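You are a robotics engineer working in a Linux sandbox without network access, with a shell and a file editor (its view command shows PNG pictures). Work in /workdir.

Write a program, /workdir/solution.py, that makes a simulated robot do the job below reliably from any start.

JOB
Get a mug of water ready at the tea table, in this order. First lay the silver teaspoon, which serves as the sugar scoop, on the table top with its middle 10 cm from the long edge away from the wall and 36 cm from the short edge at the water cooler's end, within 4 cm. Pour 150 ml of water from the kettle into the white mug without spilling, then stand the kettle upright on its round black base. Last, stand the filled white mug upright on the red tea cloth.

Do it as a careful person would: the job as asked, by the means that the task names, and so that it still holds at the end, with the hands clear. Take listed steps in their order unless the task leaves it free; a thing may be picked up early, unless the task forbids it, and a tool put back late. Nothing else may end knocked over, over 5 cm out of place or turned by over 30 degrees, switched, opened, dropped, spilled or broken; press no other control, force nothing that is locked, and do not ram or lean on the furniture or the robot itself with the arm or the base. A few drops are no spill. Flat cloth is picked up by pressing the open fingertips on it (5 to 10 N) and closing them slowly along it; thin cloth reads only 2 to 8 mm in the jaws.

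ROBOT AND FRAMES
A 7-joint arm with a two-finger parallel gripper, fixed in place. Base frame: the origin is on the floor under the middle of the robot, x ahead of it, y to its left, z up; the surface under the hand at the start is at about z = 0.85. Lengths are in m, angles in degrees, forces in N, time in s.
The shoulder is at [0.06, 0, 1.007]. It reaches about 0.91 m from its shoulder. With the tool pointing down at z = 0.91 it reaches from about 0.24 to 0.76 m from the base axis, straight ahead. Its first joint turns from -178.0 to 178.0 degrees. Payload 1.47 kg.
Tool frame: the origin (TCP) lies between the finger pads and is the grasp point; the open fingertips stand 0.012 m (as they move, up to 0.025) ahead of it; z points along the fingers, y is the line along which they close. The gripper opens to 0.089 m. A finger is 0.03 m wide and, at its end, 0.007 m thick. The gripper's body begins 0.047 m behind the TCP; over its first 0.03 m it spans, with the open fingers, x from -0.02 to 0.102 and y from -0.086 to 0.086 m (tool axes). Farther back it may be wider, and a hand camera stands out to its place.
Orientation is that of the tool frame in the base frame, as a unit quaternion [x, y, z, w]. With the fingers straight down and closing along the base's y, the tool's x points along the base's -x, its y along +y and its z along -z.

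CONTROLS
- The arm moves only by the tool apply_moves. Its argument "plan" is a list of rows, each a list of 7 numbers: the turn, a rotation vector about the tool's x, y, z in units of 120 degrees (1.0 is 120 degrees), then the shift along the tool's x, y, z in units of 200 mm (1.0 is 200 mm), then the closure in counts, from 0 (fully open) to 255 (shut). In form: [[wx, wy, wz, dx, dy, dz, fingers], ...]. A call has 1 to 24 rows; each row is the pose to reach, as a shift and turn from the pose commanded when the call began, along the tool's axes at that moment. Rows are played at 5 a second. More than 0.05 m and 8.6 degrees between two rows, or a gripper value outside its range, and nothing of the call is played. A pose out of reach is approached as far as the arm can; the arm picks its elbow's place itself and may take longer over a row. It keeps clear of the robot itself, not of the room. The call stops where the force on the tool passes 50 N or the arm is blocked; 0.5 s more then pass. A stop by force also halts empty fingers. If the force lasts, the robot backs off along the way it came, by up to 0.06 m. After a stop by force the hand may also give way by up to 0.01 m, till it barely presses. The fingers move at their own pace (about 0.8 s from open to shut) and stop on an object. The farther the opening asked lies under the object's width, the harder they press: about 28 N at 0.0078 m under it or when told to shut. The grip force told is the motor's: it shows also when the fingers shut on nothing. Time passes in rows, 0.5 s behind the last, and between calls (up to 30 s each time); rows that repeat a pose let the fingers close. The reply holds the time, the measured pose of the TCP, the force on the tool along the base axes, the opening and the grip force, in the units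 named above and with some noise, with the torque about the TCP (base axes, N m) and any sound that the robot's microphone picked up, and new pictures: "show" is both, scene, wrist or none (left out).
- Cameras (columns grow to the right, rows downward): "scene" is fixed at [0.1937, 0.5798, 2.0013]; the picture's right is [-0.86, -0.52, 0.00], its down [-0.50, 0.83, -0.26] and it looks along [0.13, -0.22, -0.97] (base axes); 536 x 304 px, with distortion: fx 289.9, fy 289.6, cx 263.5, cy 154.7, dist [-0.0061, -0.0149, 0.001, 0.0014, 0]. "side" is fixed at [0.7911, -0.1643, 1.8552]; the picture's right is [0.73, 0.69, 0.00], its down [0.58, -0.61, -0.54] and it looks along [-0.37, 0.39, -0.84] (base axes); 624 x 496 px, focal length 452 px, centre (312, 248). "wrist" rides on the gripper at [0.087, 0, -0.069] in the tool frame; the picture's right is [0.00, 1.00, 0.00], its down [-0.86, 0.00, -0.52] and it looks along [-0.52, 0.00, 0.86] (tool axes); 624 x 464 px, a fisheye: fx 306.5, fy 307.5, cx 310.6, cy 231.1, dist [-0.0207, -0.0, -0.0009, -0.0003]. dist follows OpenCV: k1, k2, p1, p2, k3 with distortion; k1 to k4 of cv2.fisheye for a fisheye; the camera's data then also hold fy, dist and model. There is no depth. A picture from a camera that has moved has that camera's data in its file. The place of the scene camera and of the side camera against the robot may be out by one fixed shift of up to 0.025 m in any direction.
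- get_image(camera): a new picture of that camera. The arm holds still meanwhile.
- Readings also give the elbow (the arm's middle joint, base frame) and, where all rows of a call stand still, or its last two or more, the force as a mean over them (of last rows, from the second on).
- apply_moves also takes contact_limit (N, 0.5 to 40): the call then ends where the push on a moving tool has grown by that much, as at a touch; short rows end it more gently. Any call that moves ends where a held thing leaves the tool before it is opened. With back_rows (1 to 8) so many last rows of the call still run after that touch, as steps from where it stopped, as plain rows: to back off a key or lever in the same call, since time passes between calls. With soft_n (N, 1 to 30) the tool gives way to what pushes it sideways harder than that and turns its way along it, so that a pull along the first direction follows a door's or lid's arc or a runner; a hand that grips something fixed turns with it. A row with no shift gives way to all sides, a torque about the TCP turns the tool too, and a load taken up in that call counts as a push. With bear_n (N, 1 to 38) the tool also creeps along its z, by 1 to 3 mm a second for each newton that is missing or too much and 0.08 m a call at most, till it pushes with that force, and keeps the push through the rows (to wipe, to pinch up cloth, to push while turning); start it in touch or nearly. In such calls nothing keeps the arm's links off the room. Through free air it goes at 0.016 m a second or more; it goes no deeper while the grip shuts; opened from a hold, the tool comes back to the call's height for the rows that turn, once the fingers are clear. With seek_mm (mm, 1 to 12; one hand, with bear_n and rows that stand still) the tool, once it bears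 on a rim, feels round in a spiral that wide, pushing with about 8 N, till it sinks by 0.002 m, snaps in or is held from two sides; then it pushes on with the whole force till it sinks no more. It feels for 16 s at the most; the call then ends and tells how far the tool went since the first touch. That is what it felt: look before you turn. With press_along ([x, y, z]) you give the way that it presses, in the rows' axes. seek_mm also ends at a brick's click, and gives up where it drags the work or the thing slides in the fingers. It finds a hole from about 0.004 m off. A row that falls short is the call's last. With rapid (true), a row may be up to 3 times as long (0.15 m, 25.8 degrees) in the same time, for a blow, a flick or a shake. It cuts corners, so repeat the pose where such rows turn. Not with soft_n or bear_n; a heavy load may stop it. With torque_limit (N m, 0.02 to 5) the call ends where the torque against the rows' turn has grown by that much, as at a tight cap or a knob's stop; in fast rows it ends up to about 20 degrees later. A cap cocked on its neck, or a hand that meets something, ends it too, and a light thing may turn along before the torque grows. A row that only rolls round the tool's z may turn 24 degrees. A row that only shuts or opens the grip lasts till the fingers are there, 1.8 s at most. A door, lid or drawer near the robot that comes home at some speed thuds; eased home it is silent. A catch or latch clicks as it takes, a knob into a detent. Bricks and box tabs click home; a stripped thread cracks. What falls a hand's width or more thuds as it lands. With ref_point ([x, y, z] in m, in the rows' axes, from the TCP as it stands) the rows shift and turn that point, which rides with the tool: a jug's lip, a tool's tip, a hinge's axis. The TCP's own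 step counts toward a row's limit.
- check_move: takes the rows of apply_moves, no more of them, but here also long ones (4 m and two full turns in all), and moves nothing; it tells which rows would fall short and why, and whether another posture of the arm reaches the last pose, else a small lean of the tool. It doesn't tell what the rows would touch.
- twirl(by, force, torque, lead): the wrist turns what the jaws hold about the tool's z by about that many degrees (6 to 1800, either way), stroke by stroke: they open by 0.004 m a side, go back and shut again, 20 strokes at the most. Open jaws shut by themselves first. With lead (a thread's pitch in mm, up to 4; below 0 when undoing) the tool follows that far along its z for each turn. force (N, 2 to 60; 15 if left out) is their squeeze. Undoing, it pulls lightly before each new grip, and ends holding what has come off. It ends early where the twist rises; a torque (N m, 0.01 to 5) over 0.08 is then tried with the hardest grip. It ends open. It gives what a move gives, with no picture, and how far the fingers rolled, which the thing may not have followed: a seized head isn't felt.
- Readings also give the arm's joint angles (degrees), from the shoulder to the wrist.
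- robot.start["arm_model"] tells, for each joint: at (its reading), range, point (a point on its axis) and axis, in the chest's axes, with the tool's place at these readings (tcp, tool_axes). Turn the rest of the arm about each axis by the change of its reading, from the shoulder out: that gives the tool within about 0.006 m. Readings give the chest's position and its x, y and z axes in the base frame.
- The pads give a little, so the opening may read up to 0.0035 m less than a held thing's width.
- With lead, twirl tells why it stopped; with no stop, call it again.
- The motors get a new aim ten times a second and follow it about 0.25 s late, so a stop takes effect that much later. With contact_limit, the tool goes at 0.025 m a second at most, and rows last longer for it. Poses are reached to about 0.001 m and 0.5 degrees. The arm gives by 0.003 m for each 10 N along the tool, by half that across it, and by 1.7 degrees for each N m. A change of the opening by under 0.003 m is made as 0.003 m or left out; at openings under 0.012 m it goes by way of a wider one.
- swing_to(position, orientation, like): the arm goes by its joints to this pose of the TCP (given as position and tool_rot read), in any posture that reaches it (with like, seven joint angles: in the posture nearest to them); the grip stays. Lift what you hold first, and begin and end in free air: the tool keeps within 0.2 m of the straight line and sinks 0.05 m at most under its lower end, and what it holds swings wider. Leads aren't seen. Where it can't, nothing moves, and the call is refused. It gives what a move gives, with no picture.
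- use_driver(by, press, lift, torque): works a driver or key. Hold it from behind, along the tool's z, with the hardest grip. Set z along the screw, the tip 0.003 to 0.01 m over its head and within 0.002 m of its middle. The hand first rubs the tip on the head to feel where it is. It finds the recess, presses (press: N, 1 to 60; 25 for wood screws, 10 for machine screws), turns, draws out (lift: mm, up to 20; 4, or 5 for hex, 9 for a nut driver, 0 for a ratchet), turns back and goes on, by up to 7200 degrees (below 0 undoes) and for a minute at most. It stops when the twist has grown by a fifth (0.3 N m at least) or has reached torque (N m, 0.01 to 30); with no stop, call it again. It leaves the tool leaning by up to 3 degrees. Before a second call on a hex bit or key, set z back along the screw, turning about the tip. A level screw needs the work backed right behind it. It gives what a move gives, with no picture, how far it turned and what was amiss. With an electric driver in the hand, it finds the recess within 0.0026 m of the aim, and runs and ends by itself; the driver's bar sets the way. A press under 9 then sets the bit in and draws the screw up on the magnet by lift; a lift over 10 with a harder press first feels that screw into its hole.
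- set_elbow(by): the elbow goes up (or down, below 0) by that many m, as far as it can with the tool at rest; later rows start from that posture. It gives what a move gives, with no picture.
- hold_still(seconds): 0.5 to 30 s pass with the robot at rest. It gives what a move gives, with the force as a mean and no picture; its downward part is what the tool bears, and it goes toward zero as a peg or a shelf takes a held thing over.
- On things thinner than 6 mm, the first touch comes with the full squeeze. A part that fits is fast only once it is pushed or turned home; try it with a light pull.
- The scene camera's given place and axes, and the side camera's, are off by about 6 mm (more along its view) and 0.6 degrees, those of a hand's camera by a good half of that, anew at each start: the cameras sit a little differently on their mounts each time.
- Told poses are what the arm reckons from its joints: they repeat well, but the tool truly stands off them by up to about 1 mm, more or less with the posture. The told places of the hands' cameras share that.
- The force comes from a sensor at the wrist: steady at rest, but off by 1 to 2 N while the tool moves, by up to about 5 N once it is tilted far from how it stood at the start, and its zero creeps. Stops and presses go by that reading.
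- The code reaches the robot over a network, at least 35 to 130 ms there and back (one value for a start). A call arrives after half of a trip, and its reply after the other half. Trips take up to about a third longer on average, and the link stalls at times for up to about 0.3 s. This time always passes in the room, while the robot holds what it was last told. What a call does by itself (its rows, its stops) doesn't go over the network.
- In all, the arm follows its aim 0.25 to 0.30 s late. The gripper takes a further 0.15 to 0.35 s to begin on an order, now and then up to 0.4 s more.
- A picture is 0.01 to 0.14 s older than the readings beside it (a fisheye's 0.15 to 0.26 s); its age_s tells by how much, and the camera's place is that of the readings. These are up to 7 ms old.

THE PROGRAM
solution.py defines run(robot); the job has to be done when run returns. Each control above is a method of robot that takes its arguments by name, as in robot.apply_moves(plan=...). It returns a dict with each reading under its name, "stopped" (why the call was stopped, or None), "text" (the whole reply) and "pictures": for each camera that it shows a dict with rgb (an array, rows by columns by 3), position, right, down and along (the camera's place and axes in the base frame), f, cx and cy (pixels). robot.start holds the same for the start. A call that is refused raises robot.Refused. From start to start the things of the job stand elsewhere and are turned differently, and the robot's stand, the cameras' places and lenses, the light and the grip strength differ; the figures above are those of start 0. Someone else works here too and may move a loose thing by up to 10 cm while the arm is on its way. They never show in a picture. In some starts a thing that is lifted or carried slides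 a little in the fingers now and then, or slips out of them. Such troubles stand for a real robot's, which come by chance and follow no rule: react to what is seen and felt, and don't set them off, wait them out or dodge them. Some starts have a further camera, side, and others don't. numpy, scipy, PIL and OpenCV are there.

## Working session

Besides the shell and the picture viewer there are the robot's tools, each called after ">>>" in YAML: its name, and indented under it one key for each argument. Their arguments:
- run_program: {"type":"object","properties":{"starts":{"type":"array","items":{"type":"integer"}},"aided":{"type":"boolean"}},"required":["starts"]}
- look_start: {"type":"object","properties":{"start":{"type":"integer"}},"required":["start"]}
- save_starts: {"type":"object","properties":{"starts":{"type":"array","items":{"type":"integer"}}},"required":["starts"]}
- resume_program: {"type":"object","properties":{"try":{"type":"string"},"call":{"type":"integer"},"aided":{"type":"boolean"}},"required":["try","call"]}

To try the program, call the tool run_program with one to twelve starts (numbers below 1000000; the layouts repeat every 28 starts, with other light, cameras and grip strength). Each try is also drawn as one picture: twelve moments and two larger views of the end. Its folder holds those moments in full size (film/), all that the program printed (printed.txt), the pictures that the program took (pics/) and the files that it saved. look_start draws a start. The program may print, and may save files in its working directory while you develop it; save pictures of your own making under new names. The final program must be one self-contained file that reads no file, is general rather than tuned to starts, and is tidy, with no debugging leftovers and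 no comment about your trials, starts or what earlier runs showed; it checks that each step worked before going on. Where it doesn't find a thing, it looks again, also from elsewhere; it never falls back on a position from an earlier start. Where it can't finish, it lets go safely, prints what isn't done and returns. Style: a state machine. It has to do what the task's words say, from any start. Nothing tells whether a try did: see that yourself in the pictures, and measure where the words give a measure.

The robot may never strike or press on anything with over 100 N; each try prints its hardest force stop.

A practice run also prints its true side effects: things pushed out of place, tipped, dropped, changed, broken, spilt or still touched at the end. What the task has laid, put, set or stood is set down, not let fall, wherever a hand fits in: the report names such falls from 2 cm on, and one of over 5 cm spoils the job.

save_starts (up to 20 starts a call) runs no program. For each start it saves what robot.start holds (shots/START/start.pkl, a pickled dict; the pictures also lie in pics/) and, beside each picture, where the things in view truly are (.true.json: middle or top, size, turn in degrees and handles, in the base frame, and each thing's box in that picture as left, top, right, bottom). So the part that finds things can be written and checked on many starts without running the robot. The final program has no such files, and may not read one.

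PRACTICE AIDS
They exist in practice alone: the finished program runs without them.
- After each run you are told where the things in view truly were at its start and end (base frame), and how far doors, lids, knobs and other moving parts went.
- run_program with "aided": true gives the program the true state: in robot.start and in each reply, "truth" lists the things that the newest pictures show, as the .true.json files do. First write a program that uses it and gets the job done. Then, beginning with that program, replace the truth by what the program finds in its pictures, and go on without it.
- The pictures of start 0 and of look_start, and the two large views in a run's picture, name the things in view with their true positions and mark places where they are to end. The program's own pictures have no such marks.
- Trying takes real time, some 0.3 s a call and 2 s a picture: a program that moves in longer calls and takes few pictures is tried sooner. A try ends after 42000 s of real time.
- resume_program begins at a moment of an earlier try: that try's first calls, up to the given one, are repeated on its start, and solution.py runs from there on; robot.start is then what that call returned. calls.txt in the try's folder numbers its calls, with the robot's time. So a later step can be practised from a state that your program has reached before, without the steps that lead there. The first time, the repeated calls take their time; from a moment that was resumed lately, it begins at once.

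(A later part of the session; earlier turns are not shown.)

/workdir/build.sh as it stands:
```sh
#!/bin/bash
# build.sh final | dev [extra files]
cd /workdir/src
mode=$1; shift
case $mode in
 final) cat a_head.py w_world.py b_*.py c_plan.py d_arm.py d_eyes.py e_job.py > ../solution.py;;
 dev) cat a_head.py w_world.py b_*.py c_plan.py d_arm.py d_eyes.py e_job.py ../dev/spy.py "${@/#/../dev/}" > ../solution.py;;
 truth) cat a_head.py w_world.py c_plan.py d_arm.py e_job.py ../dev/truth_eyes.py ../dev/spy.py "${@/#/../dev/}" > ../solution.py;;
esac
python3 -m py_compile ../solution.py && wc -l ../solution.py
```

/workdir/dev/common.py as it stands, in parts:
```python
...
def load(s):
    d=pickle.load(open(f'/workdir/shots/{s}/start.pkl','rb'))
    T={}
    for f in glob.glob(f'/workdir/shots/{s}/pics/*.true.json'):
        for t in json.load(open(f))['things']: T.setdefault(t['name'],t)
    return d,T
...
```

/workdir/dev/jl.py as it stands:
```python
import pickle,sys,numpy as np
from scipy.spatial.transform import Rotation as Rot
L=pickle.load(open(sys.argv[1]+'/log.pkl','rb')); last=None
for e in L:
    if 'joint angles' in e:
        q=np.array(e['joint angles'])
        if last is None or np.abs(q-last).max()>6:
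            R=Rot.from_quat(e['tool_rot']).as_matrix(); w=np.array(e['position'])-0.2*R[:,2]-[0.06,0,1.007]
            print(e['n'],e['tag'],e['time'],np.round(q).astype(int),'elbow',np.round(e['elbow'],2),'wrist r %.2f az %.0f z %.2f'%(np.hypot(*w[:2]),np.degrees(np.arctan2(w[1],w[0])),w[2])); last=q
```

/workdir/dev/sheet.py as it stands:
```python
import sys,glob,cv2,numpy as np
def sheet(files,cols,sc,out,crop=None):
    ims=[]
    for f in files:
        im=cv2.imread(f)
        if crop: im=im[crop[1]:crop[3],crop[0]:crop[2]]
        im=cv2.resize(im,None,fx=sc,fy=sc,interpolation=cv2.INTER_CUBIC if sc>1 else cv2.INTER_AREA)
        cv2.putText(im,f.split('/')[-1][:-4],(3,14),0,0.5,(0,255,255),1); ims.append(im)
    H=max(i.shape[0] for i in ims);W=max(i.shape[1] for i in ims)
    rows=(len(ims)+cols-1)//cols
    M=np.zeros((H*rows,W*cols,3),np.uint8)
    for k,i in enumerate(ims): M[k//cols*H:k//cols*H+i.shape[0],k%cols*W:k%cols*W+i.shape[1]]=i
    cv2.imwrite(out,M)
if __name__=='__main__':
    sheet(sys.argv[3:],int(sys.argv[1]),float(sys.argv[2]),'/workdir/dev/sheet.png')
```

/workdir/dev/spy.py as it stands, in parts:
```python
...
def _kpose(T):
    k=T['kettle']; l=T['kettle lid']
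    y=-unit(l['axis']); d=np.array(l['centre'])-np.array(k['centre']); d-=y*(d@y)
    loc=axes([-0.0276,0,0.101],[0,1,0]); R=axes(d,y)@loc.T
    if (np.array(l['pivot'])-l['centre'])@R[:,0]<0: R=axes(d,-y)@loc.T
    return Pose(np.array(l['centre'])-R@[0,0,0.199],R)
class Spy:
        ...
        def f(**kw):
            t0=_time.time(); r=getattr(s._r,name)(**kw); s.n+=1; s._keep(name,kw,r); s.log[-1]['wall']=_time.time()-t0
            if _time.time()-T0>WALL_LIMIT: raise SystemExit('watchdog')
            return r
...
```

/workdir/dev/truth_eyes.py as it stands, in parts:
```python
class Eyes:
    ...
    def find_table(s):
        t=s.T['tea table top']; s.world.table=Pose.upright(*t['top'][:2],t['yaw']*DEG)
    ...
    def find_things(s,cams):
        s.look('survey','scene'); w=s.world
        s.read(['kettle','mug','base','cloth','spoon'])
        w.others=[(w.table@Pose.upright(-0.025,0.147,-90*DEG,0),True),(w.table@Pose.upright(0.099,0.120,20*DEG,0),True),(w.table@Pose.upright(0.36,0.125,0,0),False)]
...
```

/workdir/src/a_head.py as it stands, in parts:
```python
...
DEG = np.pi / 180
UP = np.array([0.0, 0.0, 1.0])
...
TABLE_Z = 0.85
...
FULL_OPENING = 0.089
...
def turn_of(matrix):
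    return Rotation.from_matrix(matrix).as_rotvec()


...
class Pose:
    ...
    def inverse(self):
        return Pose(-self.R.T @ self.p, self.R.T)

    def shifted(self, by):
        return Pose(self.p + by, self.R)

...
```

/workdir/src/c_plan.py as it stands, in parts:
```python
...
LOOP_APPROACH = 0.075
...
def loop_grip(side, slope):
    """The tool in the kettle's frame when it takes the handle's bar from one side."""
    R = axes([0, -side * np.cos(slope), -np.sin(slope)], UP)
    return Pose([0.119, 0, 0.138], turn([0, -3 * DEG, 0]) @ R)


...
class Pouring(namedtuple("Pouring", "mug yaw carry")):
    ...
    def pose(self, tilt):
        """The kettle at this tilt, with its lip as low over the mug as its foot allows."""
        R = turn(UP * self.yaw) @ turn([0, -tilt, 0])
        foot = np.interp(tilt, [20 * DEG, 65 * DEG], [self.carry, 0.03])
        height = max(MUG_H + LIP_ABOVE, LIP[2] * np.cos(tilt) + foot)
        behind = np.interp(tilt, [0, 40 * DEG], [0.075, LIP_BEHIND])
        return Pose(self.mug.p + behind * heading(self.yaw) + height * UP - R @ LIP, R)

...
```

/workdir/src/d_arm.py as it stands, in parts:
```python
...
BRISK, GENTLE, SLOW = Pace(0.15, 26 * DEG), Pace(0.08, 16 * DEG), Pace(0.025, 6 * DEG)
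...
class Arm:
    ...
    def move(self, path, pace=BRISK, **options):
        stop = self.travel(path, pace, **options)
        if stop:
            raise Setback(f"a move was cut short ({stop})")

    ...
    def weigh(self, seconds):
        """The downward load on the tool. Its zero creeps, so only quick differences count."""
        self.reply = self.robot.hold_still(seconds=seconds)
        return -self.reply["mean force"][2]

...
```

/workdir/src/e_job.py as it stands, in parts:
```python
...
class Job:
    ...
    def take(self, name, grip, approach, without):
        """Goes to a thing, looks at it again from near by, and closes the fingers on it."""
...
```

>>> run_program:
  starts: [72,76,63,71,58,66,68,74,57,65]
  aided: true

```text
start 72: the program crashed; ended at 4 s after 2 calls; force stops 0; side effects: none; picture: runs/014_start72/film.png
truly, at the start (base frame, m): teaspoon middle [0.531, 0.241, 0.951], turned -135.0 degrees; tea table top top [0.569, 0.357, 0.85], turned -45.0 degrees; kettle middle [0.421, 0.676, 0.948], turned -42.0 degrees; mug middle [0.518, 0.228, 0.897], turned -135.0 degrees; kettle base middle [0.252, 0.558, 0.861], turned 123.0 degrees; tea cloth middle [0.717, 0.078, 0.851], its own corners [[0.573, 0.089, 0.851], [0.727, -0.063, 0.851], [0.855, 0.064, 0.851], [0.701, 0.216, 0.851]], 100% lying open
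truly, at the end (base frame, m): teaspoon middle [0.531, 0.241, 0.951], turned -135.0 degrees; tea table top top [0.569, 0.357, 0.85], turned -45.0 degrees; kettle middle [0.421, 0.676, 0.948], turned -42.0 degrees; mug middle [0.518, 0.228, 0.897], turned -135.0 degrees; kettle base middle [0.252, 0.558, 0.861], turned 123.0 degrees; tea cloth middle [0.717, 0.078, 0.851], its own corners [[0.573, 0.089, 0.851], [0.727, -0.063, 0.851], [0.855, 0.064, 0.851], [0.701, 0.216, 0.851]], 100% lying open
calls 2 sim 3.5 cpu 1 wall 14
Traceback (most recent call last):
  File "solution.py", line 1091, in run
    if 'dev_main' in globals(): dev_main(JOB)
                                ~~~~~~~~^^^^^
  File "solution.py", line 1102, in dev_main
    job.take('kettle',grip,LOOP_APPROACH,()); eyes.look('grip'); g0=_kpose(rb.T).inverse()@arm.pose
    ~~~~~~~~^^^^^^^^^^^^^^^^^^^^^^^^^^^^^^^^
  File "solution.py", line 791, in take
    self.go_to((getattr(world, name) @ grip).backed(approach), without)
    ~~~~~~~~~~^^^^^^^^^^^^^^^^^^^^^^^^^^^^^^^^^^^^^^^^^^^^^^^^^^^^^^^^^
  File "solution.py", line 784, in go_to
    raise Setback("there is no free way")
<run_path>.Setback: there is no free way

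start 76: the program ran to its end; ended at 74 s after 35 calls; force stops 0; side effects: none; picture: runs/014_start76/film.png
truly, at the start (base frame, m): teaspoon middle [0.509, 0.14, 0.951], turned -135.0 degrees; tea table top top [0.534, 0.322, 0.85], turned -45.0 degrees; kettle middle [0.468, 0.412, 0.948], turned -135.0 degrees; mug middle [0.496, 0.127, 0.897], turned -135.0 degrees; kettle base middle [0.235, 0.543, 0.861], turned 100.0 degrees; tea cloth middle [0.682, 0.042, 0.851], its own corners [[0.537, 0.054, 0.851], [0.692, -0.098, 0.851], [0.82, 0.028, 0.851], [0.665, 0.181, 0.851]], 100% lying open
truly, at the end (base frame, m): teaspoon middle [0.509, 0.14, 0.951], turned -135.0 degrees; tea table top top [0.534, 0.322, 0.85], turned -45.0 degrees; kettle middle [0.227, 0.517, 0.964], turned -105.0 degrees; mug middle [0.496, 0.127, 0.897], turned -135.0 degrees; kettle base middle [0.235, 0.543, 0.861], turned 100.0 degrees; tea cloth middle [0.682, 0.042, 0.851], its own corners [[0.537, 0.054, 0.851], [0.692, -0.098, 0.851], [0.82, 0.028, 0.851], [0.665, 0.181, 0.851]], 100% lying open; kettle lid middle [0.235, 0.544, 1.065], turned to -0.0 degrees (shut 0.0, open 82.0); kettle switch middle [0.128, 0.52, 0.888], turned to 0.0 degrees (shut 0.0, open 14.0); mug middle [0.619, 0.365, 0.897], turned -135.0 degrees
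truly, parts that move: kettle lid turns from 0 (shut) to 82 (open) degrees: -0 at the start, -0 to -0 on the way, -0 at the end; kettle switch turns from 0 (shut) to 14 (open) degrees: -0 at the start, -0 to -0 on the way, 0 at the end
slope 7 side +1
seated off [-0.  0.  0.]
lift 0,-7,0 | c 1,-9,-1 | c 1,-9,-1 | c 1,-9,-2 | mug 1,-9,-2 | 45 1,-1,-2 | 0 1,-1,-1 | s 1,-8,-2 | s 0,-8,-1 | down 1,-9,-1
calls 35 sim 73.5 cpu 3 wall 456

start 63: the program ran to its end; ended at 75 s after 36 calls; force stops 0; side effects: none; picture: runs/014_start63/film.png
truly, at the start (base frame, m): teaspoon middle [0.538, 0.234, 0.951], turned -135.0 degrees; tea table top top [0.569, 0.357, 0.85], turned -45.0 degrees; kettle middle [0.497, 0.505, 0.948], turned -135.0 degrees; mug middle [0.525, 0.221, 0.897], turned -135.0 degrees; kettle base middle [0.344, 0.646, 0.861], turned -45.0 degrees; tea cloth middle [0.717, 0.078, 0.851], its own corners [[0.573, 0.089, 0.851], [0.727, -0.063, 0.851], [0.855, 0.064, 0.851], [0.701, 0.216, 0.851]], 100% lying open
truly, at the end (base frame, m): teaspoon middle [0.538, 0.234, 0.951], turned -135.0 degrees; tea table top top [0.569, 0.357, 0.85], turned -45.0 degrees; kettle middle [0.318, 0.647, 0.964], turned 180.0 degrees; mug middle [0.525, 0.221, 0.897], turned -135.0 degrees; kettle base middle [0.344, 0.646, 0.861], turned -45.0 degrees; tea cloth middle [0.717, 0.078, 0.851], its own corners [[0.573, 0.089, 0.851], [0.727, -0.063, 0.851], [0.855, 0.064, 0.851], [0.701, 0.216, 0.851]], 100% lying open; kettle lid middle [0.346, 0.646, 1.065], turned to -0.0 degrees (shut 0.0, open 82.0); kettle switch middle [0.294, 0.743, 0.888], turned to 0.0 degrees (shut 0.0, open 14.0)
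truly, parts that move: kettle lid turns from 0 (shut) to 82 (open) degrees: -0 at the start, -0 to -0 on the way, -0 at the end; kettle switch turns from 0 (shut) to 14 (open) degrees: -0 at the start, -0 to -0 on the way, 0 at the end; water cooler cold paddle turns from 0 (shut) to 22 (open) degrees: -0 at the start, -0 to -0 on the way, -0 at the end
   [text] 7 out of reach, approached as far as the arm can: row 1
slope 7 side +1
seated off [1. 0. 0.]
lift 0,-7,0 | c 1,-9,-1 | c 2,-11,-2 | c 2,-11,-2 | mug 2,-11,-2 | 45 3,0,-2 | 0 2,-4,-2 | s 2,-7,-2 | s 3,-8,-2 | down 3,-8,-3
calls 36 sim 75.0 cpu 2 wall 452

start 71: the program ran to its end; ended at 33 s after 15 calls; force stops 0; side effects: kettle is still touched; picture: runs/014_start71/film.png
truly, at the start (base frame, m): teaspoon middle [0.41, 0.291, 0.951], turned -135.0 degrees; tea table top top [0.463, 0.393, 0.85], turned -45.0 degrees; kettle middle [0.302, 0.504, 0.948], turned 41.0 degrees; mug middle [0.397, 0.278, 0.897], turned -135.0 degrees; kettle base middle [0.137, 0.614, 0.861], turned -42.0 degrees; tea cloth middle [0.611, 0.113, 0.851], its own corners [[0.467, 0.124, 0.851], [0.621, -0.028, 0.851], [0.749, 0.099, 0.851], [0.595, 0.251, 0.851]], 100% lying open; kettle lid middle [0.28, 0.486, 1.049], turned to -0.0 degrees (shut 0.0, open 82.0); kettle switch middle [0.383, 0.446, 0.872], turned to -0.0 degrees (shut 0.0, open 14.0)
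truly, at the end (base frame, m): teaspoon middle [0.41, 0.291, 0.951], turned -135.0 degrees; tea table top top [0.463, 0.393, 0.85], turned -45.0 degrees; kettle middle [0.389, 0.3, 1.073], turned -18.0 degrees; mug middle [0.397, 0.278, 0.897], turned -135.0 degrees; kettle base middle [0.137, 0.614, 0.861], turned -42.0 degrees; tea cloth middle [0.611, 0.113, 0.851], its own corners [[0.467, 0.124, 0.851], [0.621, -0.028, 0.851], [0.749, 0.099, 0.851], [0.595, 0.251, 0.851]], 100% lying open; kettle lid middle [0.357, 0.314, 1.172], turned to -0.0 degrees (shut 0.0, open 82.0); kettle switch middle [0.386, 0.197, 1.002], turned to 0.0 degrees (shut 0.0, open 14.0); mug middle [0.618, 0.415, 0.897], turned -25.0 degrees; lid middle [0.792, 0.226, 1.017], turned -45.0 degrees; mug middle [0.52, 0.515, 0.897], turned -135.0 degrees; glass storage jar middle [0.792, 0.226, 0.932], turned -45.0 degrees
truly, parts that move: kettle lid turns from 0 (shut) to 82 (open) degrees: -0 at the start, -0 to -0 on the way, -0 at the end; kettle switch turns from 0 (shut) to 14 (open) degrees: -0 at the start, -0 to -0 on the way, 0 at the end
   [text] 4 out of reach, approached as far as the arm can: row 1
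slope 14 side -1
ERR Setback('the kettle is not in the fingers')
lift 0,-7,0 | c -2,-11,1
calls 15 sim 33.3 cpu 2 wall 177

start 58: the program ran to its end; ended at 79 s after 35 calls; force stops 0; side effects: teaspoon on the floor; picture: runs/014_start58/film.png
truly, at the start (base frame, m): teaspoon middle [0.434, 0.135, 0.951], turned -135.0 degrees; tea table top top [0.463, 0.322, 0.85], turned -45.0 degrees; kettle middle [0.393, 0.407, 0.948], turned -135.0 degrees; mug middle [0.421, 0.122, 0.897], turned -135.0 degrees; kettle base middle [0.116, 0.481, 0.861], turned -157.0 degrees; tea cloth middle [0.611, 0.042, 0.851], its own corners [[0.467, 0.054, 0.851], [0.621, -0.098, 0.851], [0.749, 0.028, 0.851], [0.595, 0.181, 0.851]], 100% lying open; kettle lid middle [0.413, 0.426, 1.049], turned to -0.0 degrees (shut 0.0, open 82.0); kettle switch middle [0.307, 0.458, 0.872], turned to -0.0 degrees (shut 0.0, open 14.0)
truly, at the end (base frame, m): teaspoon middle [0.308, -0.111, 0.008], turned 69.0 degrees; tea table top top [0.463, 0.322, 0.85], turned -45.0 degrees; kettle middle [0.143, 0.487, 0.964], turned 14.0 degrees; mug middle [0.421, 0.123, 0.897], turned -135.0 degrees; kettle base middle [0.116, 0.481, 0.861], turned -157.0 degrees; tea cloth middle [0.611, 0.042, 0.851], its own corners [[0.467, 0.054, 0.851], [0.621, -0.098, 0.851], [0.749, 0.028, 0.851], [0.595, 0.181, 0.851]], 100% lying open; kettle switch middle [0.191, 0.4, 0.888], turned to 0.0 degrees (shut 0.0, open 14.0); kettle lid middle [0.116, 0.481, 1.065], turned to -0.0 degrees (shut 0.0, open 82.0); mug middle [0.544, 0.36, 0.897], turned -135.0 degrees; mug middle [0.641, 0.259, 0.897], turned -25.0 degrees
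truly, parts that move: kettle lid turns from 0 (shut) to 82 (open) degrees: -0 at the start, -0 to -0 on the way, -0 at the end; kettle switch turns from 0 (shut) to 14 (open) degrees: -0 at the start, -0 to -0 on the way, 0 at the end
   [text] 5 out of reach, approached as far as the arm can: row 1
slope 7 side -1
   [moved] 32 seat_kettle teaspoon [-0.002 -0.006  0.003] yaw -135.0 -140.0 tilt 15 tcp dist 0.43
   [moved] 34 seat_kettle teaspoon [-0.122 -0.238 -0.947] yaw -142.0 69.0 tilt 176 tcp dist 1.15
   [text] 34 heard: thud, thud
seated off [0. 0. 0.]
lift 0,-7,0 | c -1,-10,1 | c -1,-10,1 | c -2,-12,3 | mug -2,-12,3 | 45 -2,-2,3 | 0 -1,-6,2 | s -2,-7,2 | s -2,-8,2 | down -1,-8,2
calls 35 sim 79.0 cpu 3 wall 523

start 66: the program ran to its end; ended at 69 s after 33 calls; force stops 0; side effects: none; picture: runs/014_start66/film.png
truly, at the start (base frame, m): teaspoon middle [0.442, 0.259, 0.951], turned -135.0 degrees; tea table top top [0.463, 0.393, 0.85], turned -45.0 degrees; kettle middle [0.401, 0.531, 0.948], turned -135.0 degrees; mug middle [0.429, 0.246, 0.897], turned -135.0 degrees; kettle base middle [0.315, 0.734, 0.861], turned 53.0 degrees; tea cloth middle [0.611, 0.113, 0.851], its own corners [[0.467, 0.124, 0.851], [0.621, -0.028, 0.851], [0.749, 0.099, 0.851], [0.595, 0.251, 0.851]], 100% lying open; kettle lid middle [0.421, 0.55, 1.049], turned to -0.0 degrees (shut 0.0, open 82.0); kettle switch middle [0.315, 0.582, 0.872], turned to -0.0 degrees (shut 0.0, open 14.0); mug middle [0.552, 0.484, 0.897], turned -135.0 degrees; mug middle [0.649, 0.384, 0.897], turned -25.0 degrees
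truly, at the end (base frame, m): teaspoon middle [0.442, 0.259, 0.951], turned -135.0 degrees; tea table top top [0.463, 0.393, 0.85], turned -45.0 degrees; kettle middle [0.289, 0.727, 0.964], turned -166.0 degrees; mug middle [0.429, 0.246, 0.897], turned -135.0 degrees; kettle base middle [0.315, 0.734, 0.861], turned 53.0 degrees; tea cloth middle [0.611, 0.113, 0.851], its own corners [[0.467, 0.124, 0.851], [0.621, -0.028, 0.851], [0.749, 0.099, 0.851], [0.595, 0.251, 0.851]], 100% lying open; kettle lid middle [0.316, 0.734, 1.065], turned to -0.0 degrees (shut 0.0, open 82.0); kettle switch middle [0.242, 0.815, 0.888], turned to 0.0 degrees (shut 0.0, open 14.0); mug middle [0.552, 0.484, 0.897], turned -135.0 degrees
truly, parts that move: kettle lid turns from 0 (shut) to 82 (open) degrees: -0 at the start, -0 to -0 on the way, -0 at the end; kettle switch turns from 0 (shut) to 14 (open) degrees: -0 at the start, -0 to -0 on the way, 0 at the end
   [text] 4 out of reach, approached as far as the arm can: row 1
slope 7 side +1
seated off [ 0. -0.  0.]
lift 0,-6,0 | c 0,-7,-1 | c 1,-7,-1 | c 2,-7,-2 | mug 2,-7,-2 | 45 2,0,-2 | 0 2,-1,-2 | s 2,-2,-2 | s 1,-4,-1 | down 1,-5,-1
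calls 33 sim 68.4 cpu 2 wall 448

start 68: the program ran to its end; ended at 66 s after 34 calls; force stops 0; side effects: none; picture: runs/014_start68/film.png
truly, at the start (base frame, m): teaspoon middle [0.474, 0.226, 0.951], turned -135.0 degrees; tea table top top [0.498, 0.357, 0.85], turned -45.0 degrees; kettle middle [0.434, 0.498, 0.948], turned -135.0 degrees; mug middle [0.461, 0.214, 0.897], turned -135.0 degrees; kettle base middle [0.353, 0.719, 0.861], turned -143.0 degrees; tea cloth middle [0.646, 0.078, 0.851], its own corners [[0.502, 0.089, 0.851], [0.656, -0.063, 0.851], [0.784, 0.064, 0.851], [0.63, 0.216, 0.851]], 100% lying open; kettle lid middle [0.454, 0.517, 1.049], turned to -0.0 degrees (shut 0.0, open 82.0); kettle switch middle [0.348, 0.549, 0.872], turned to -0.0 degrees (shut 0.0, open 14.0)
truly, at the end (base frame, m): teaspoon middle [0.475, 0.227, 0.951], turned -135.0 degrees; tea table top top [0.498, 0.357, 0.85], turned -45.0 degrees; kettle middle [0.327, 0.712, 0.964], turned -164.0 degrees; mug middle [0.462, 0.214, 0.897], turned -135.0 degrees; kettle base middle [0.353, 0.719, 0.861], turned -143.0 degrees; tea cloth middle [0.646, 0.078, 0.851], its own corners [[0.502, 0.089, 0.851], [0.656, -0.063, 0.851], [0.784, 0.064, 0.851], [0.63, 0.216, 0.851]], 100% lying open; kettle lid middle [0.354, 0.719, 1.065], turned to -0.0 degrees (shut 0.0, open 82.0); kettle switch middle [0.278, 0.798, 0.888], turned to 0.0 degrees (shut 0.0, open 14.0); mug middle [0.585, 0.451, 0.897], turned -135.0 degrees
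truly, parts that move: kettle lid turns from 0 (shut) to 82 (open) degrees: -0 at the start, -0 to -0 on the way, -0 at the end; kettle switch turns from 0 (shut) to 14 (open) degrees: -0 at the start, -0 to -0 on the way, 0 at the end; water cooler cold paddle turns from 0 (shut) to 22 (open) degrees: -0 at the start, -0 to -0 on the way, -0 at the end
   [text] 4 out of reach, approached as far as the arm can: row 1
slope 7 side +1
seated off [ 0. -0.  0.]
lift 0,-7,0 | c 1,-7,0 | c 1,-8,-2 | c 2,-8,-2 | mug 2,-8,-2 | 45 2,0,-2 | 0 2,-1,-2 | s 2,-4,-2 | s 1,-5,-2 | down 2,-4,-2
calls 34 sim 65.6 cpu 2 wall 432

start 74: the program ran to its end; ended at 67 s after 34 calls; force stops 0; side effects: none; picture: runs/014_start74/film.png
truly, at the start (base frame, m): teaspoon middle [0.435, 0.137, 0.951], turned -135.0 degrees; tea table top top [0.463, 0.322, 0.85], turned -45.0 degrees; kettle middle [0.394, 0.408, 0.948], turned -135.0 degrees; mug middle [0.422, 0.124, 0.897], turned -135.0 degrees; kettle base middle [0.156, 0.559, 0.861], turned -55.0 degrees; tea cloth middle [0.611, 0.042, 0.851], its own corners [[0.467, 0.054, 0.851], [0.621, -0.098, 0.851], [0.749, 0.028, 0.851], [0.595, 0.181, 0.851]], 100% lying open; kettle lid middle [0.414, 0.428, 1.049], turned to -0.0 degrees (shut 0.0, open 82.0)
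truly, at the end (base frame, m): teaspoon middle [0.435, 0.137, 0.951], turned -135.0 degrees; tea table top top [0.463, 0.322, 0.85], turned -45.0 degrees; kettle middle [0.149, 0.533, 0.964], turned -103.0 degrees; mug middle [0.422, 0.124, 0.897], turned -135.0 degrees; kettle base middle [0.156, 0.559, 0.861], turned -55.0 degrees; tea cloth middle [0.611, 0.042, 0.851], its own corners [[0.467, 0.054, 0.851], [0.621, -0.098, 0.851], [0.749, 0.028, 0.851], [0.595, 0.181, 0.851]], 100% lying open; kettle switch middle [0.05, 0.531, 0.888], turned to 0.0 degrees (shut 0.0, open 14.0); kettle lid middle [0.156, 0.56, 1.065], turned to -0.0 degrees (shut 0.0, open 82.0)
truly, parts that move: kettle lid turns from 0 (shut) to 82 (open) degrees: -0 at the start, -0 to -0 on the way, -0 at the end; kettle switch turns from 0 (shut) to 14 (open) degrees: -0 at the start, -0 to -0 on the way, 0 at the end
   [text] 5 out of reach, approached as far as the arm can: row 1
slope 7 side -1
seated off [-0.  0.  0.]
lift 0,-7,0 | c 0,-8,1 | c -1,-10,0 | c -1,-11,2 | mug -1,-11,2 | 45 -1,-1,2 | 0 0,-6,3 | s -1,-7,4 | s -1,-10,4 | down 0,-11,3
calls 34 sim 66.7 cpu 2 wall 428

start 57: the program ran to its end; ended at 62 s after 33 calls; force stops 0; side effects: none; picture: runs/014_start57/film.png
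truly, at the start (base frame, m): teaspoon middle [0.562, 0.193, 0.951], turned -135.0 degrees; tea table top top [0.534, 0.322, 0.85], turned -45.0 degrees; kettle middle [0.521, 0.464, 0.948], turned -135.0 degrees; mug middle [0.549, 0.18, 0.897], turned -135.0 degrees; kettle base middle [0.29, 0.594, 0.861], turned -61.0 degrees; tea cloth middle [0.682, 0.042, 0.851], its own corners [[0.537, 0.054, 0.851], [0.692, -0.098, 0.851], [0.82, 0.028, 0.851], [0.665, 0.181, 0.851]], 100% lying open; kettle lid middle [0.541, 0.484, 1.049], turned to -0.0 degrees (shut 0.0, open 82.0)
truly, at the end (base frame, m): teaspoon middle [0.562, 0.193, 0.951], turned -135.0 degrees; tea table top top [0.534, 0.322, 0.85], turned -45.0 degrees; kettle middle [0.276, 0.571, 0.964], turned -120.0 degrees; mug middle [0.549, 0.18, 0.897], turned -135.0 degrees; kettle base middle [0.29, 0.594, 0.861], turned -61.0 degrees; tea cloth middle [0.682, 0.042, 0.851], its own corners [[0.537, 0.054, 0.851], [0.692, -0.098, 0.851], [0.82, 0.028, 0.851], [0.665, 0.181, 0.851]], 100% lying open; kettle lid middle [0.291, 0.595, 1.065], turned to -0.0 degrees (shut 0.0, open 82.0); kettle switch middle [0.181, 0.598, 0.888], turned to 0.0 degrees (shut 0.0, open 14.0); mug middle [0.672, 0.417, 0.897], turned -135.0 degrees
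truly, parts that move: kettle lid turns from 0 (shut) to 82 (open) degrees: -0 at the start, -0 to -0 on the way, -0 at the end; kettle switch turns from 0 (shut) to 14 (open) degrees: -0 at the start, -0 to -0 on the way, 0 at the end
   [text] 4 out of reach, approached as far as the arm can: row 1
slope 7 side +1
seated off [ 0. -0.  0.]
lift 0,-7,0 | c 1,-7,-1 | c 1,-7,-2 | c 2,-8,-3 | mug 2,-8,-3 | 45 2,0,-3 | 0 1,-1,-2 | s 1,-4,-1 | s 1,-6,-2 | down 2,-5,-2
calls 33 sim 62.0 cpu 3 wall 396

start 65: the program ran to its end; ended at 65 s after 33 calls; force stops 0; side effects: none; picture: runs/014_start65/film.png
truly, at the start (base frame, m): teaspoon middle [0.471, 0.172, 0.951], turned -135.0 degrees; tea table top top [0.498, 0.357, 0.85], turned -45.0 degrees; kettle middle [0.43, 0.444, 0.948], turned -135.0 degrees; mug middle [0.458, 0.159, 0.897], turned -135.0 degrees; kettle base middle [0.191, 0.567, 0.861], turned -153.0 degrees; tea cloth middle [0.646, 0.078, 0.851], its own corners [[0.502, 0.089, 0.851], [0.656, -0.063, 0.851], [0.784, 0.064, 0.851], [0.63, 0.216, 0.851]], 100% lying open; kettle lid middle [0.45, 0.463, 1.049], turned to -0.0 degrees (shut 0.0, open 82.0); kettle switch middle [0.344, 0.495, 0.872], turned to -0.0 degrees (shut 0.0, open 14.0)
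truly, at the end (base frame, m): teaspoon middle [0.471, 0.172, 0.951], turned -135.0 degrees; tea table top top [0.498, 0.357, 0.85], turned -45.0 degrees; kettle middle [0.172, 0.549, 0.964], turned -135.0 degrees; mug middle [0.458, 0.159, 0.897], turned -135.0 degrees; kettle base middle [0.191, 0.567, 0.861], turned -153.0 degrees; tea cloth middle [0.646, 0.078, 0.851], its own corners [[0.502, 0.089, 0.851], [0.656, -0.063, 0.851], [0.784, 0.064, 0.851], [0.63, 0.216, 0.851]], 100% lying open; kettle lid middle [0.192, 0.568, 1.065], turned to -0.0 degrees (shut 0.0, open 82.0); kettle switch middle [0.087, 0.601, 0.888], turned to 0.0 degrees (shut 0.0, open 14.0); mug middle [0.581, 0.397, 0.897], turned -135.0 degrees
truly, parts that move: kettle lid turns from 0 (shut) to 82 (open) degrees: -0 at the start, -0 to -0 on the way, -0 at the end; kettle switch turns from 0 (shut) to 14 (open) degrees: -0 at the start, -0 to -0 on the way, 0 at the end; water cooler cold paddle turns from 0 (shut) to 22 (open) degrees: -0 at the start, -0 to -0 on the way, -0 at the end
   [text] 4 out of reach, approached as far as the arm can: row 1
slope 7 side +1
seated off [1. 1. 0.]
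lift 0,-7,0 | c 1,-7,-1 | c 1,-7,-1 | c 2,-7,-2 | mug 2,-7,-2 | 45 2,0,-2 | 0 2,-1,-2 | s 1,-2,-1 | s 1,-4,-1 | down 2,-5,-1
calls 33 sim 64.5 cpu 3 wall 413
```

View /workdir/runs/014_start58/film.png

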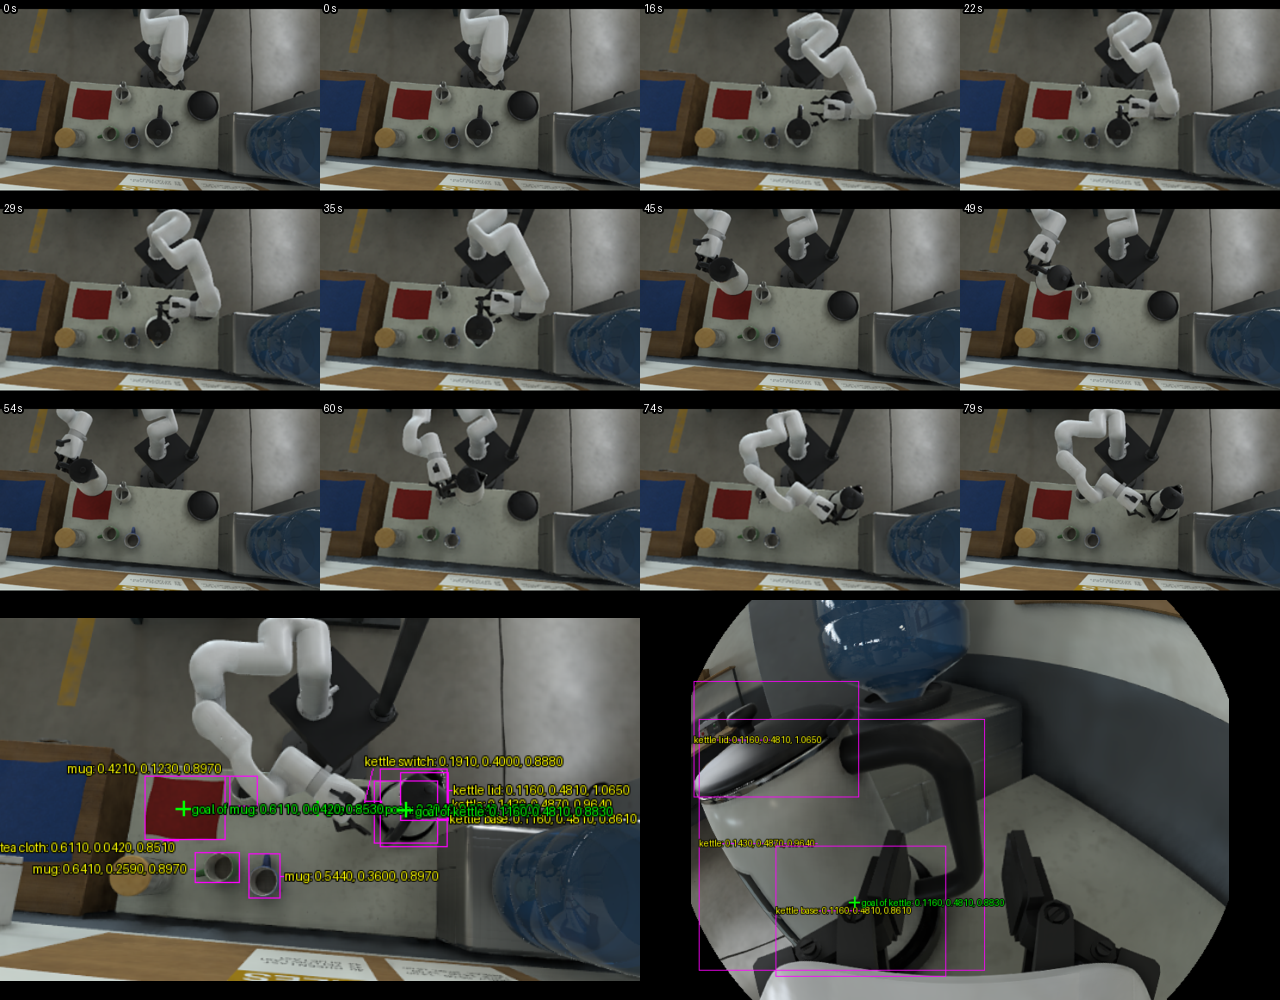

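```bash
cd /workdir; cp -r runs/014_* data/; cd dev; python3 jl.py ../data/014_start58 | cut -c1-160; python3 - <<'E'
import pickle
L=pickle.load(open('../data/014_start58/log.pkl','rb'))
print(L[5]['text'])
for e in L[26:]: print(e['n'],e['call'],e.get('position'),e.get('contact_force'),e.get('elbow'))
E
```

```text
0  0.0 [  56  -16    1   90    0  106 -122] elbow [ 0.04 -0.02  1.3 ] wrist r 0.36 az 58 z 0.42
3 take_kettle 9.3 [ 35 -46  18 146  34  41 -35] elbow [-0.09 -0.09  1.24] wrist r 0.27 az 57 z 0.25
4 take_kettle 16.1 [ 81  34   9  91 -58 123 137] elbow [0.08 0.21 1.22] wrist r 0.54 az 82 z 0.01
8 take_kettle 22.2 [ 76  26   8 106 -60 114 139] elbow [0.1  0.17 1.25] wrist r 0.50 az 75 z 0.00
15 pour 34.6 [ 76  15   8 101 -66 121 130] elbow [0.08 0.12 1.28] wrist r 0.50 az 75 z 0.14
16 pour 40.0 [  59  -59  -24  165 -114   60  112] elbow [-0.04 -0.21  1.2 ] wrist r 0.23 az 33 z 0.14
17 pour 44.9 [  75  -61  -87  113 -147  -23   89] elbow [ 0.04 -0.26  1.15] wrist r 0.39 az -31 z 0.13
20 pour 49.0 [  65  -64  -69  127 -159   -8   67] elbow [-0.   -0.25  1.15] wrist r 0.32 az -23 z 0.17
23 pour 53.7 [  73  -60  -88  117 -137  -21   71] elbow [ 0.04 -0.26  1.15] wrist r 0.39 az -30 z 0.13
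26 seat_kettle 60.4 [  85  -61  -76  139 -133  -22   69] elbow [ 0.09 -0.25  1.16] wrist r 0.28 az 2 z 0.14
27 seat_kettle 63.6 [ 115  -66  -77  140 -125  -10   61] elbow [ 0.22 -0.22  1.14] wrist r 0.29 az 31 z 0.13
28 seat_kettle 67.7 [ 154  -67  -85  124 -127   -6   62] elbow [ 0.32 -0.07  1.13] wrist r 0.38 az 56 z 0.13
29 seat_kettle 69.9 [ 156  -83  -92  128 -138    0   57] elbow [ 0.35 -0.07  1.04] wrist r 0.38 az 56 z 0.04
34 seat_kettle 79.0 [ 142  -80  -96  135 -138   -9   55] elbow [ 0.32 -0.14  1.05] wrist r 0.34 az 46 z 0.02
time: 17.0
position: [0.2762, 0.3955, 0.9975]
tool_rot: [0.697, -0.274, 0.604, 0.273]
contact_force: [0.1, 0.5, 0.0]
moment: [-0.07, -0.04, -0.02]
opening: 0.046
gripper_force: 0.0
joint angles: [81.3, 34.4, 9.4, 91.2, -57.6, 122.6, 137.1]
elbow: [0.0832, 0.2069, 1.2189]
out of reach, approached as far as the arm can: row 1
chest position: [0.0002, 0.0001, 1.0072]
chest axes: [[1.0, 0.0, 0.0], [0.0, 1.0, 0.0], [0.0, 0.0, 1.0]]
26 apply_moves [0.422, 0.1903, 1.1238] [-0.4, -0.2, -13.8] [0.0881, -0.2542, 1.1599]
27 apply_moves [0.3294, 0.3515, 1.1216] [-0.3, -0.5, -13.6] [0.217, -0.2179, 1.1361]
28 apply_moves [0.2312, 0.5089, 1.1195] [0.0, -0.4, -14.0] [0.324, -0.07, 1.1259]
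29 apply_moves [0.2302, 0.5091, 1.0306] [0.0, -0.5, -13.8] [0.347, -0.071, 1.0401]
30 get_image None None None
31 apply_moves [0.231, 0.5089, 1.0174] [0.0, -0.1, -13.7] [0.348, -0.071, 1.0291]
32 apply_moves [0.2321, 0.5092, 1.0054] [0.1, -0.9, -9.9] [0.3491, -0.0711, 1.018]
33 apply_moves [0.2303, 0.509, 1.0076] [0.0, -0.4, -0.2] [0.3488, -0.0709, 1.015]
34 apply_moves [0.2483, 0.4374, 1.0117] [-0.1, -0.4, -0.5] [0.321, -0.137, 1.0509]
35 get_image None None None
```

```bash
cd /workdir; cat > dev/g2.py <<'E'

SLOPE=30
def dev_main(job):
    arm,w,eyes=job.arm,job.world,job.eyes; rb=arm.robot
    arm.opening=FULL_OPENING
    eyes.find_table(); eyes.find_things([])
    grip=loop_grip(-1,SLOPE*DEG)
    job.take('kettle',grip,LOOP_APPROACH,()); g0=_kpose(rb.T).inverse()@arm.pose
    def note():
        g=_kpose(rb.T).inverse()@arm.pose
        print(arm.reply['time'],'z %.3f'%(_kpose(rb.T).p[2]-TABLE_Z),np.round((g.p-g0.p)*1000),np.round(turn_of(g0.R@g.R.T)/DEG),arm.width,arm.reply['gripper_force'])
    arm.move([arm.pose.shifted(UP*0.025)],SLOW); note(); arm.weigh(2); note()
    for i in range(5): arm.move([arm.pose.shifted(UP*0.021)],GENTLE); note()
    for i in range(4): arm.move([arm.pose.shifted([-0.02,-0.03,0])],GENTLE); note()
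    for i in range(4): arm.weigh(2); note()
E
./build.sh truth g2.py
```

```text
1109 ../solution.py
```

>>> resume_program:
  try: "013_start76"
  call: 35
  aided: true

```text
start 76: the program ran to its end; ended at 138 s after 24 calls; force stops 0; side effects: kettle tipped; kettle is still touched; picture: runs/015_start76/film.png
truly, at the start (base frame, m): teaspoon middle [0.509, 0.14, 0.951], turned -135.0 degrees; tea table top top [0.534, 0.322, 0.85], turned -45.0 degrees; kettle middle [0.468, 0.412, 0.948], turned -135.0 degrees; mug middle [0.496, 0.127, 0.897], turned -135.0 degrees; kettle base middle [0.235, 0.543, 0.861], turned 100.0 degrees; tea cloth middle [0.682, 0.042, 0.851], its own corners [[0.537, 0.054, 0.851], [0.692, -0.098, 0.851], [0.82, 0.028, 0.851], [0.665, 0.181, 0.851]], 100% lying open
truly, at the end (base frame, m): teaspoon middle [0.37, 0.295, 0.857], turned -165.0 degrees; tea table top top [0.534, 0.322, 0.85], turned -45.0 degrees; kettle middle [0.35, 0.214, 1.017], turned 147.0 degrees; mug middle [0.496, 0.127, 0.897], turned -135.0 degrees; kettle base middle [0.235, 0.543, 0.861], turned 100.0 degrees; tea cloth middle [0.682, 0.042, 0.851], its own corners [[0.537, 0.054, 0.851], [0.692, -0.098, 0.851], [0.82, 0.028, 0.851], [0.665, 0.181, 0.851]], 100% lying open; kettle lid middle [0.422, 0.15, 1.058], turned to -0.0 degrees (shut 0.0, open 82.0); kettle switch middle [0.355, 0.338, 0.997], turned to -0.0 degrees (shut 0.0, open 14.0); mug middle [0.619, 0.365, 0.897], turned -135.0 degrees; mug middle [0.717, 0.265, 0.897], turned -25.0 degrees
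truly, parts that move: kettle lid turns from 0 (shut) to 82 (open) degrees: -0 at the start, -0 to -0 on the way, -0 at the end; kettle switch turns from 0 (shut) to 14 (open) degrees: -0 at the start, -0 to -0 on the way, -0 at the end
   [text] 4 out of reach, approached as far as the arm can: row 1
112.4 z 0.022 [ 0. -1.  0.] [-1. -1.  1.] 0.0231 27.6
115.0 z 0.022 [-0. -0.  1.] [-1. -1.  1.] 0.0231 28.0
116.1 z 0.043 [0. 0. 0.] [-1. -1.  1.] 0.0231 27.7
117.6 z 0.042 [ 0. -0. -3.] [ -7. -15. -10.] 0.0315 28.1
118.8 z 0.064 [ 0.  0. -2.] [ -7. -15.  -9.] 0.0315 28.1
120.0 z 0.084 [ 0. -1. -2.] [ -7. -15.  -9.] 0.0315 27.5
121.2 z 0.107 [ 0.  0. -3.] [ -8. -15.  -9.] 0.0315 28.4
123.9 z 0.085 [ 7. -1. -0.] [-41. -39. -76.] 0.0229 27.5
125.2 z 0.085 [ 7. -1. -0.] [-41. -38. -76.] 0.0229 27.8
126.6 z 0.085 [ 7. -1. -1.] [-41. -38. -76.] 0.0229 28.0
128.0 z 0.085 [ 7. -1. -0.] [-41. -38. -76.] 0.0229 28.0
130.6 z 0.085 [ 7. -1. -0.] [-41. -38. -76.] 0.0229 27.9
133.1 z 0.085 [ 7. -1. -0.] [-41. -38. -76.] 0.0229 27.6
135.7 z 0.085 [ 7. -1. -0.] [-41. -38. -76.] 0.0229 28.3
138.2 z 0.085 [ 7. -1. -0.] [-41. -38. -76.] 0.0229 28.3
calls 24 sim 138.2 cpu 1 wall 942
```

```bash
cd /workdir; sed -i 's/^SLOPE=.*/SLOPE=8/' dev/g2.py; sed -i 's/for i in range(4): arm.weigh(2); note()/for i in range(6): arm.move([arm.pose.shifted([0.03*(-1)**i,0.04*(-1)**i,0])],GENTLE); note()/' dev/g2.py; ./build.sh truth g2.py
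```

```text
1109 ../solution.py
```

>>> resume_program:
  try: "013_start76"
  call: 35
  aided: true

```text
start 76: the program ran to its end; ended at 137 s after 26 calls; force stops 0; side effects: kettle is still touched; picture: runs/016_start76/film.png
truly, at the start (base frame, m): teaspoon middle [0.509, 0.14, 0.951], turned -135.0 degrees; tea table top top [0.534, 0.322, 0.85], turned -45.0 degrees; kettle middle [0.468, 0.412, 0.948], turned -135.0 degrees; mug middle [0.496, 0.127, 0.897], turned -135.0 degrees; kettle base middle [0.235, 0.543, 0.861], turned 100.0 degrees; tea cloth middle [0.682, 0.042, 0.851], its own corners [[0.537, 0.054, 0.851], [0.692, -0.098, 0.851], [0.82, 0.028, 0.851], [0.665, 0.181, 0.851]], 100% lying open
truly, at the end (base frame, m): teaspoon middle [0.37, 0.295, 0.857], turned -165.0 degrees; tea table top top [0.534, 0.322, 0.85], turned -45.0 degrees; kettle middle [0.384, 0.288, 1.066], turned -134.0 degrees; mug middle [0.496, 0.127, 0.897], turned -135.0 degrees; kettle base middle [0.235, 0.543, 0.861], turned 100.0 degrees; tea cloth middle [0.682, 0.042, 0.851], its own corners [[0.537, 0.054, 0.851], [0.692, -0.098, 0.851], [0.82, 0.028, 0.851], [0.665, 0.181, 0.851]], 100% lying open; kettle lid middle [0.413, 0.316, 1.162], turned to -0.0 degrees (shut 0.0, open 82.0); kettle switch middle [0.291, 0.332, 0.994], turned to -0.0 degrees (shut 0.0, open 14.0); mug middle [0.619, 0.365, 0.897], turned -135.0 degrees; mug middle [0.717, 0.265, 0.897], turned -25.0 degrees
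truly, parts that move: kettle switch turns from 0 (shut) to 14 (open) degrees: -0 at the start, -0 to -0 on the way, -0 at the end; kettle lid turns from 0 (shut) to 82 (open) degrees: -0 at the start, -0 to -0 on the way, -0 at the end
   [text] 4 out of reach, approached as far as the arm can: row 1
112.1 z 0.010 [-0.  1.  2.] [-0. -7. -0.] 0.0265 27.7
114.7 z 0.009 [-0. -0.  3.] [-0. -7.  0.] 0.0269 27.9
116.0 z 0.030 [0. 1. 3.] [-0. -7.  0.] 0.0269 28.1
117.4 z 0.051 [-0.  1.  4.] [-0. -7.  0.] 0.0269 27.6
118.5 z 0.073 [0. 1. 1.] [-0. -8.  0.] 0.0269 27.6
119.7 z 0.094 [0. 1. 2.] [-0. -7.  0.] 0.0269 27.5
120.9 z 0.115 [-0.  1.  2.] [-0. -7.  0.] 0.0269 28.4
123.1 z 0.115 [0. 1. 2.] [-0. -7.  0.] 0.0269 27.8
124.5 z 0.115 [0. 1. 2.] [-0. -7.  0.] 0.0269 27.7
125.8 z 0.115 [0. 1. 2.] [-0. -7.  0.] 0.0269 28.2
127.2 z 0.115 [0. 1. 2.] [-1. -7.  0.] 0.0269 28.0
128.8 z 0.115 [0. 1. 2.] [-1. -7.  0.] 0.0269 27.7
130.4 z 0.115 [0. 1. 2.] [-1. -7.  0.] 0.0269 28.0
132.0 z 0.115 [0. 1. 3.] [-1. -7.  0.] 0.0269 28.2
133.6 z 0.115 [-0.  1.  2.] [-1. -7.  0.] 0.0269 27.6
135.2 z 0.115 [0. 2. 3.] [-1. -7.  0.] 0.0269 27.9
136.8 z 0.115 [0. 1. 2.] [-1. -7.  0.] 0.0269 28.0
calls 26 sim 136.8 cpu 0 wall 237
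```

```bash
cd /workdir/dev; cat > ds.py <<'E'
import pickle,json,glob,os,numpy as np,cv2
def pictures(d):
    """All pictures of a run with tag, truth, last reading."""
    L=pickle.load(open(d+'/log.pkl','rb')); out=[]; T={}
    files={c:sorted(glob.glob(d+'/pics/*_%s.png'%c)) for c in('wrist','scene','side')}
    meta={c:[json.load(open(f[:-4]+'.json')) for f in files[c]] for c in files}; idx={c:0 for c in files}
    for e in L:
        if 'position' in e: last=e
        N={}
        for t in e.get('truth') or []:
            n=t['name']
            while n in N: n+='+'
            N[n]=t
        T={**T,**N}
        for c,p in e['pictures'].items():
            i=idx[c]
            while i<len(files[c]) and (np.abs(np.array(meta[c][i]['position'])-p['position']).max()>3e-4 or abs(meta[c][i].get('age_s',0)-p.get('age_s',0))>2e-3): i+=1
            if i>=len(files[c]): continue
            idx[c]=i+1
            out.append(dict(cam=c,tag=e['tag'],n=e['n'],file=files[c][i],pic=dict(p),T=T,last=last))
    return out
def pic(e):
    p=dict(e['pic']); p['rgb']=cv2.imread(e['file'])[...,::-1].copy(); return p
if __name__=='__main__':
    import sys
    for e in pictures(sys.argv[1]): print(e['n'],e['cam'],e['tag'],e['file'][-14:])
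E
python3 ds.py ../data/013_start57 | tr '\n' ';'; python3 sheet.py 3 0.8 ../data/013_start57/pics/00{4,6,9}_wrist.png ../data/013_start57/pics/{015,032,119}_wrist.png  ../data/013_start57/pics/{113,129,136}_wrist.png
```

```text
0 scene  /000_scene.png;0 wrist  /000_wrist.png;0 side  s/000_side.png;3 wrist survey:survey /004_wrist.png;5 wrist survey:survey /006_wrist.png;7 wrist survey:survey /009_wrist.png;8 scene survey:survey /010_scene.png;12 wrist take_spoon:close spoon /015_wrist.png;25 wrist survey:survey /032_wrist.png;27 wrist survey:survey /035_wrist.png;29 wrist survey:survey /037_wrist.png;30 scene survey:survey /038_scene.png;34 wrist take_kettle:close kettle /043_wrist.png;39 wrist take_kettle:grip /049_wrist.png;42 wrist take_kettle:held /053_wrist.png;45 scene pour:mug /057_scene.png;46 wrist pour:mug /058_wrist.png;47 wrist pour:held /059_wrist.png;76 wrist pour:held /093_wrist.png;78 wrist pour:held /096_wrist.png;79 scene seat_kettle:base /097_scene.png;83 wrist seat_kettle:held /102_wrist.png;90 wrist survey:survey /111_wrist.png;92 wrist survey:survey /113_wrist.png;94 wrist survey:survey /115_wrist.png;95 scene survey:survey /116_scene.png;98 wrist take_mug:close mug /119_wrist.png;106 wrist set_mug:cloth /129_wrist.png;112 wrist survey:survey /136_wrist.png;114 wrist survey:survey /138_wrist.png;116 wrist survey:survey /140_wrist.png;117 scene survey:survey /141_scene.png;
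```

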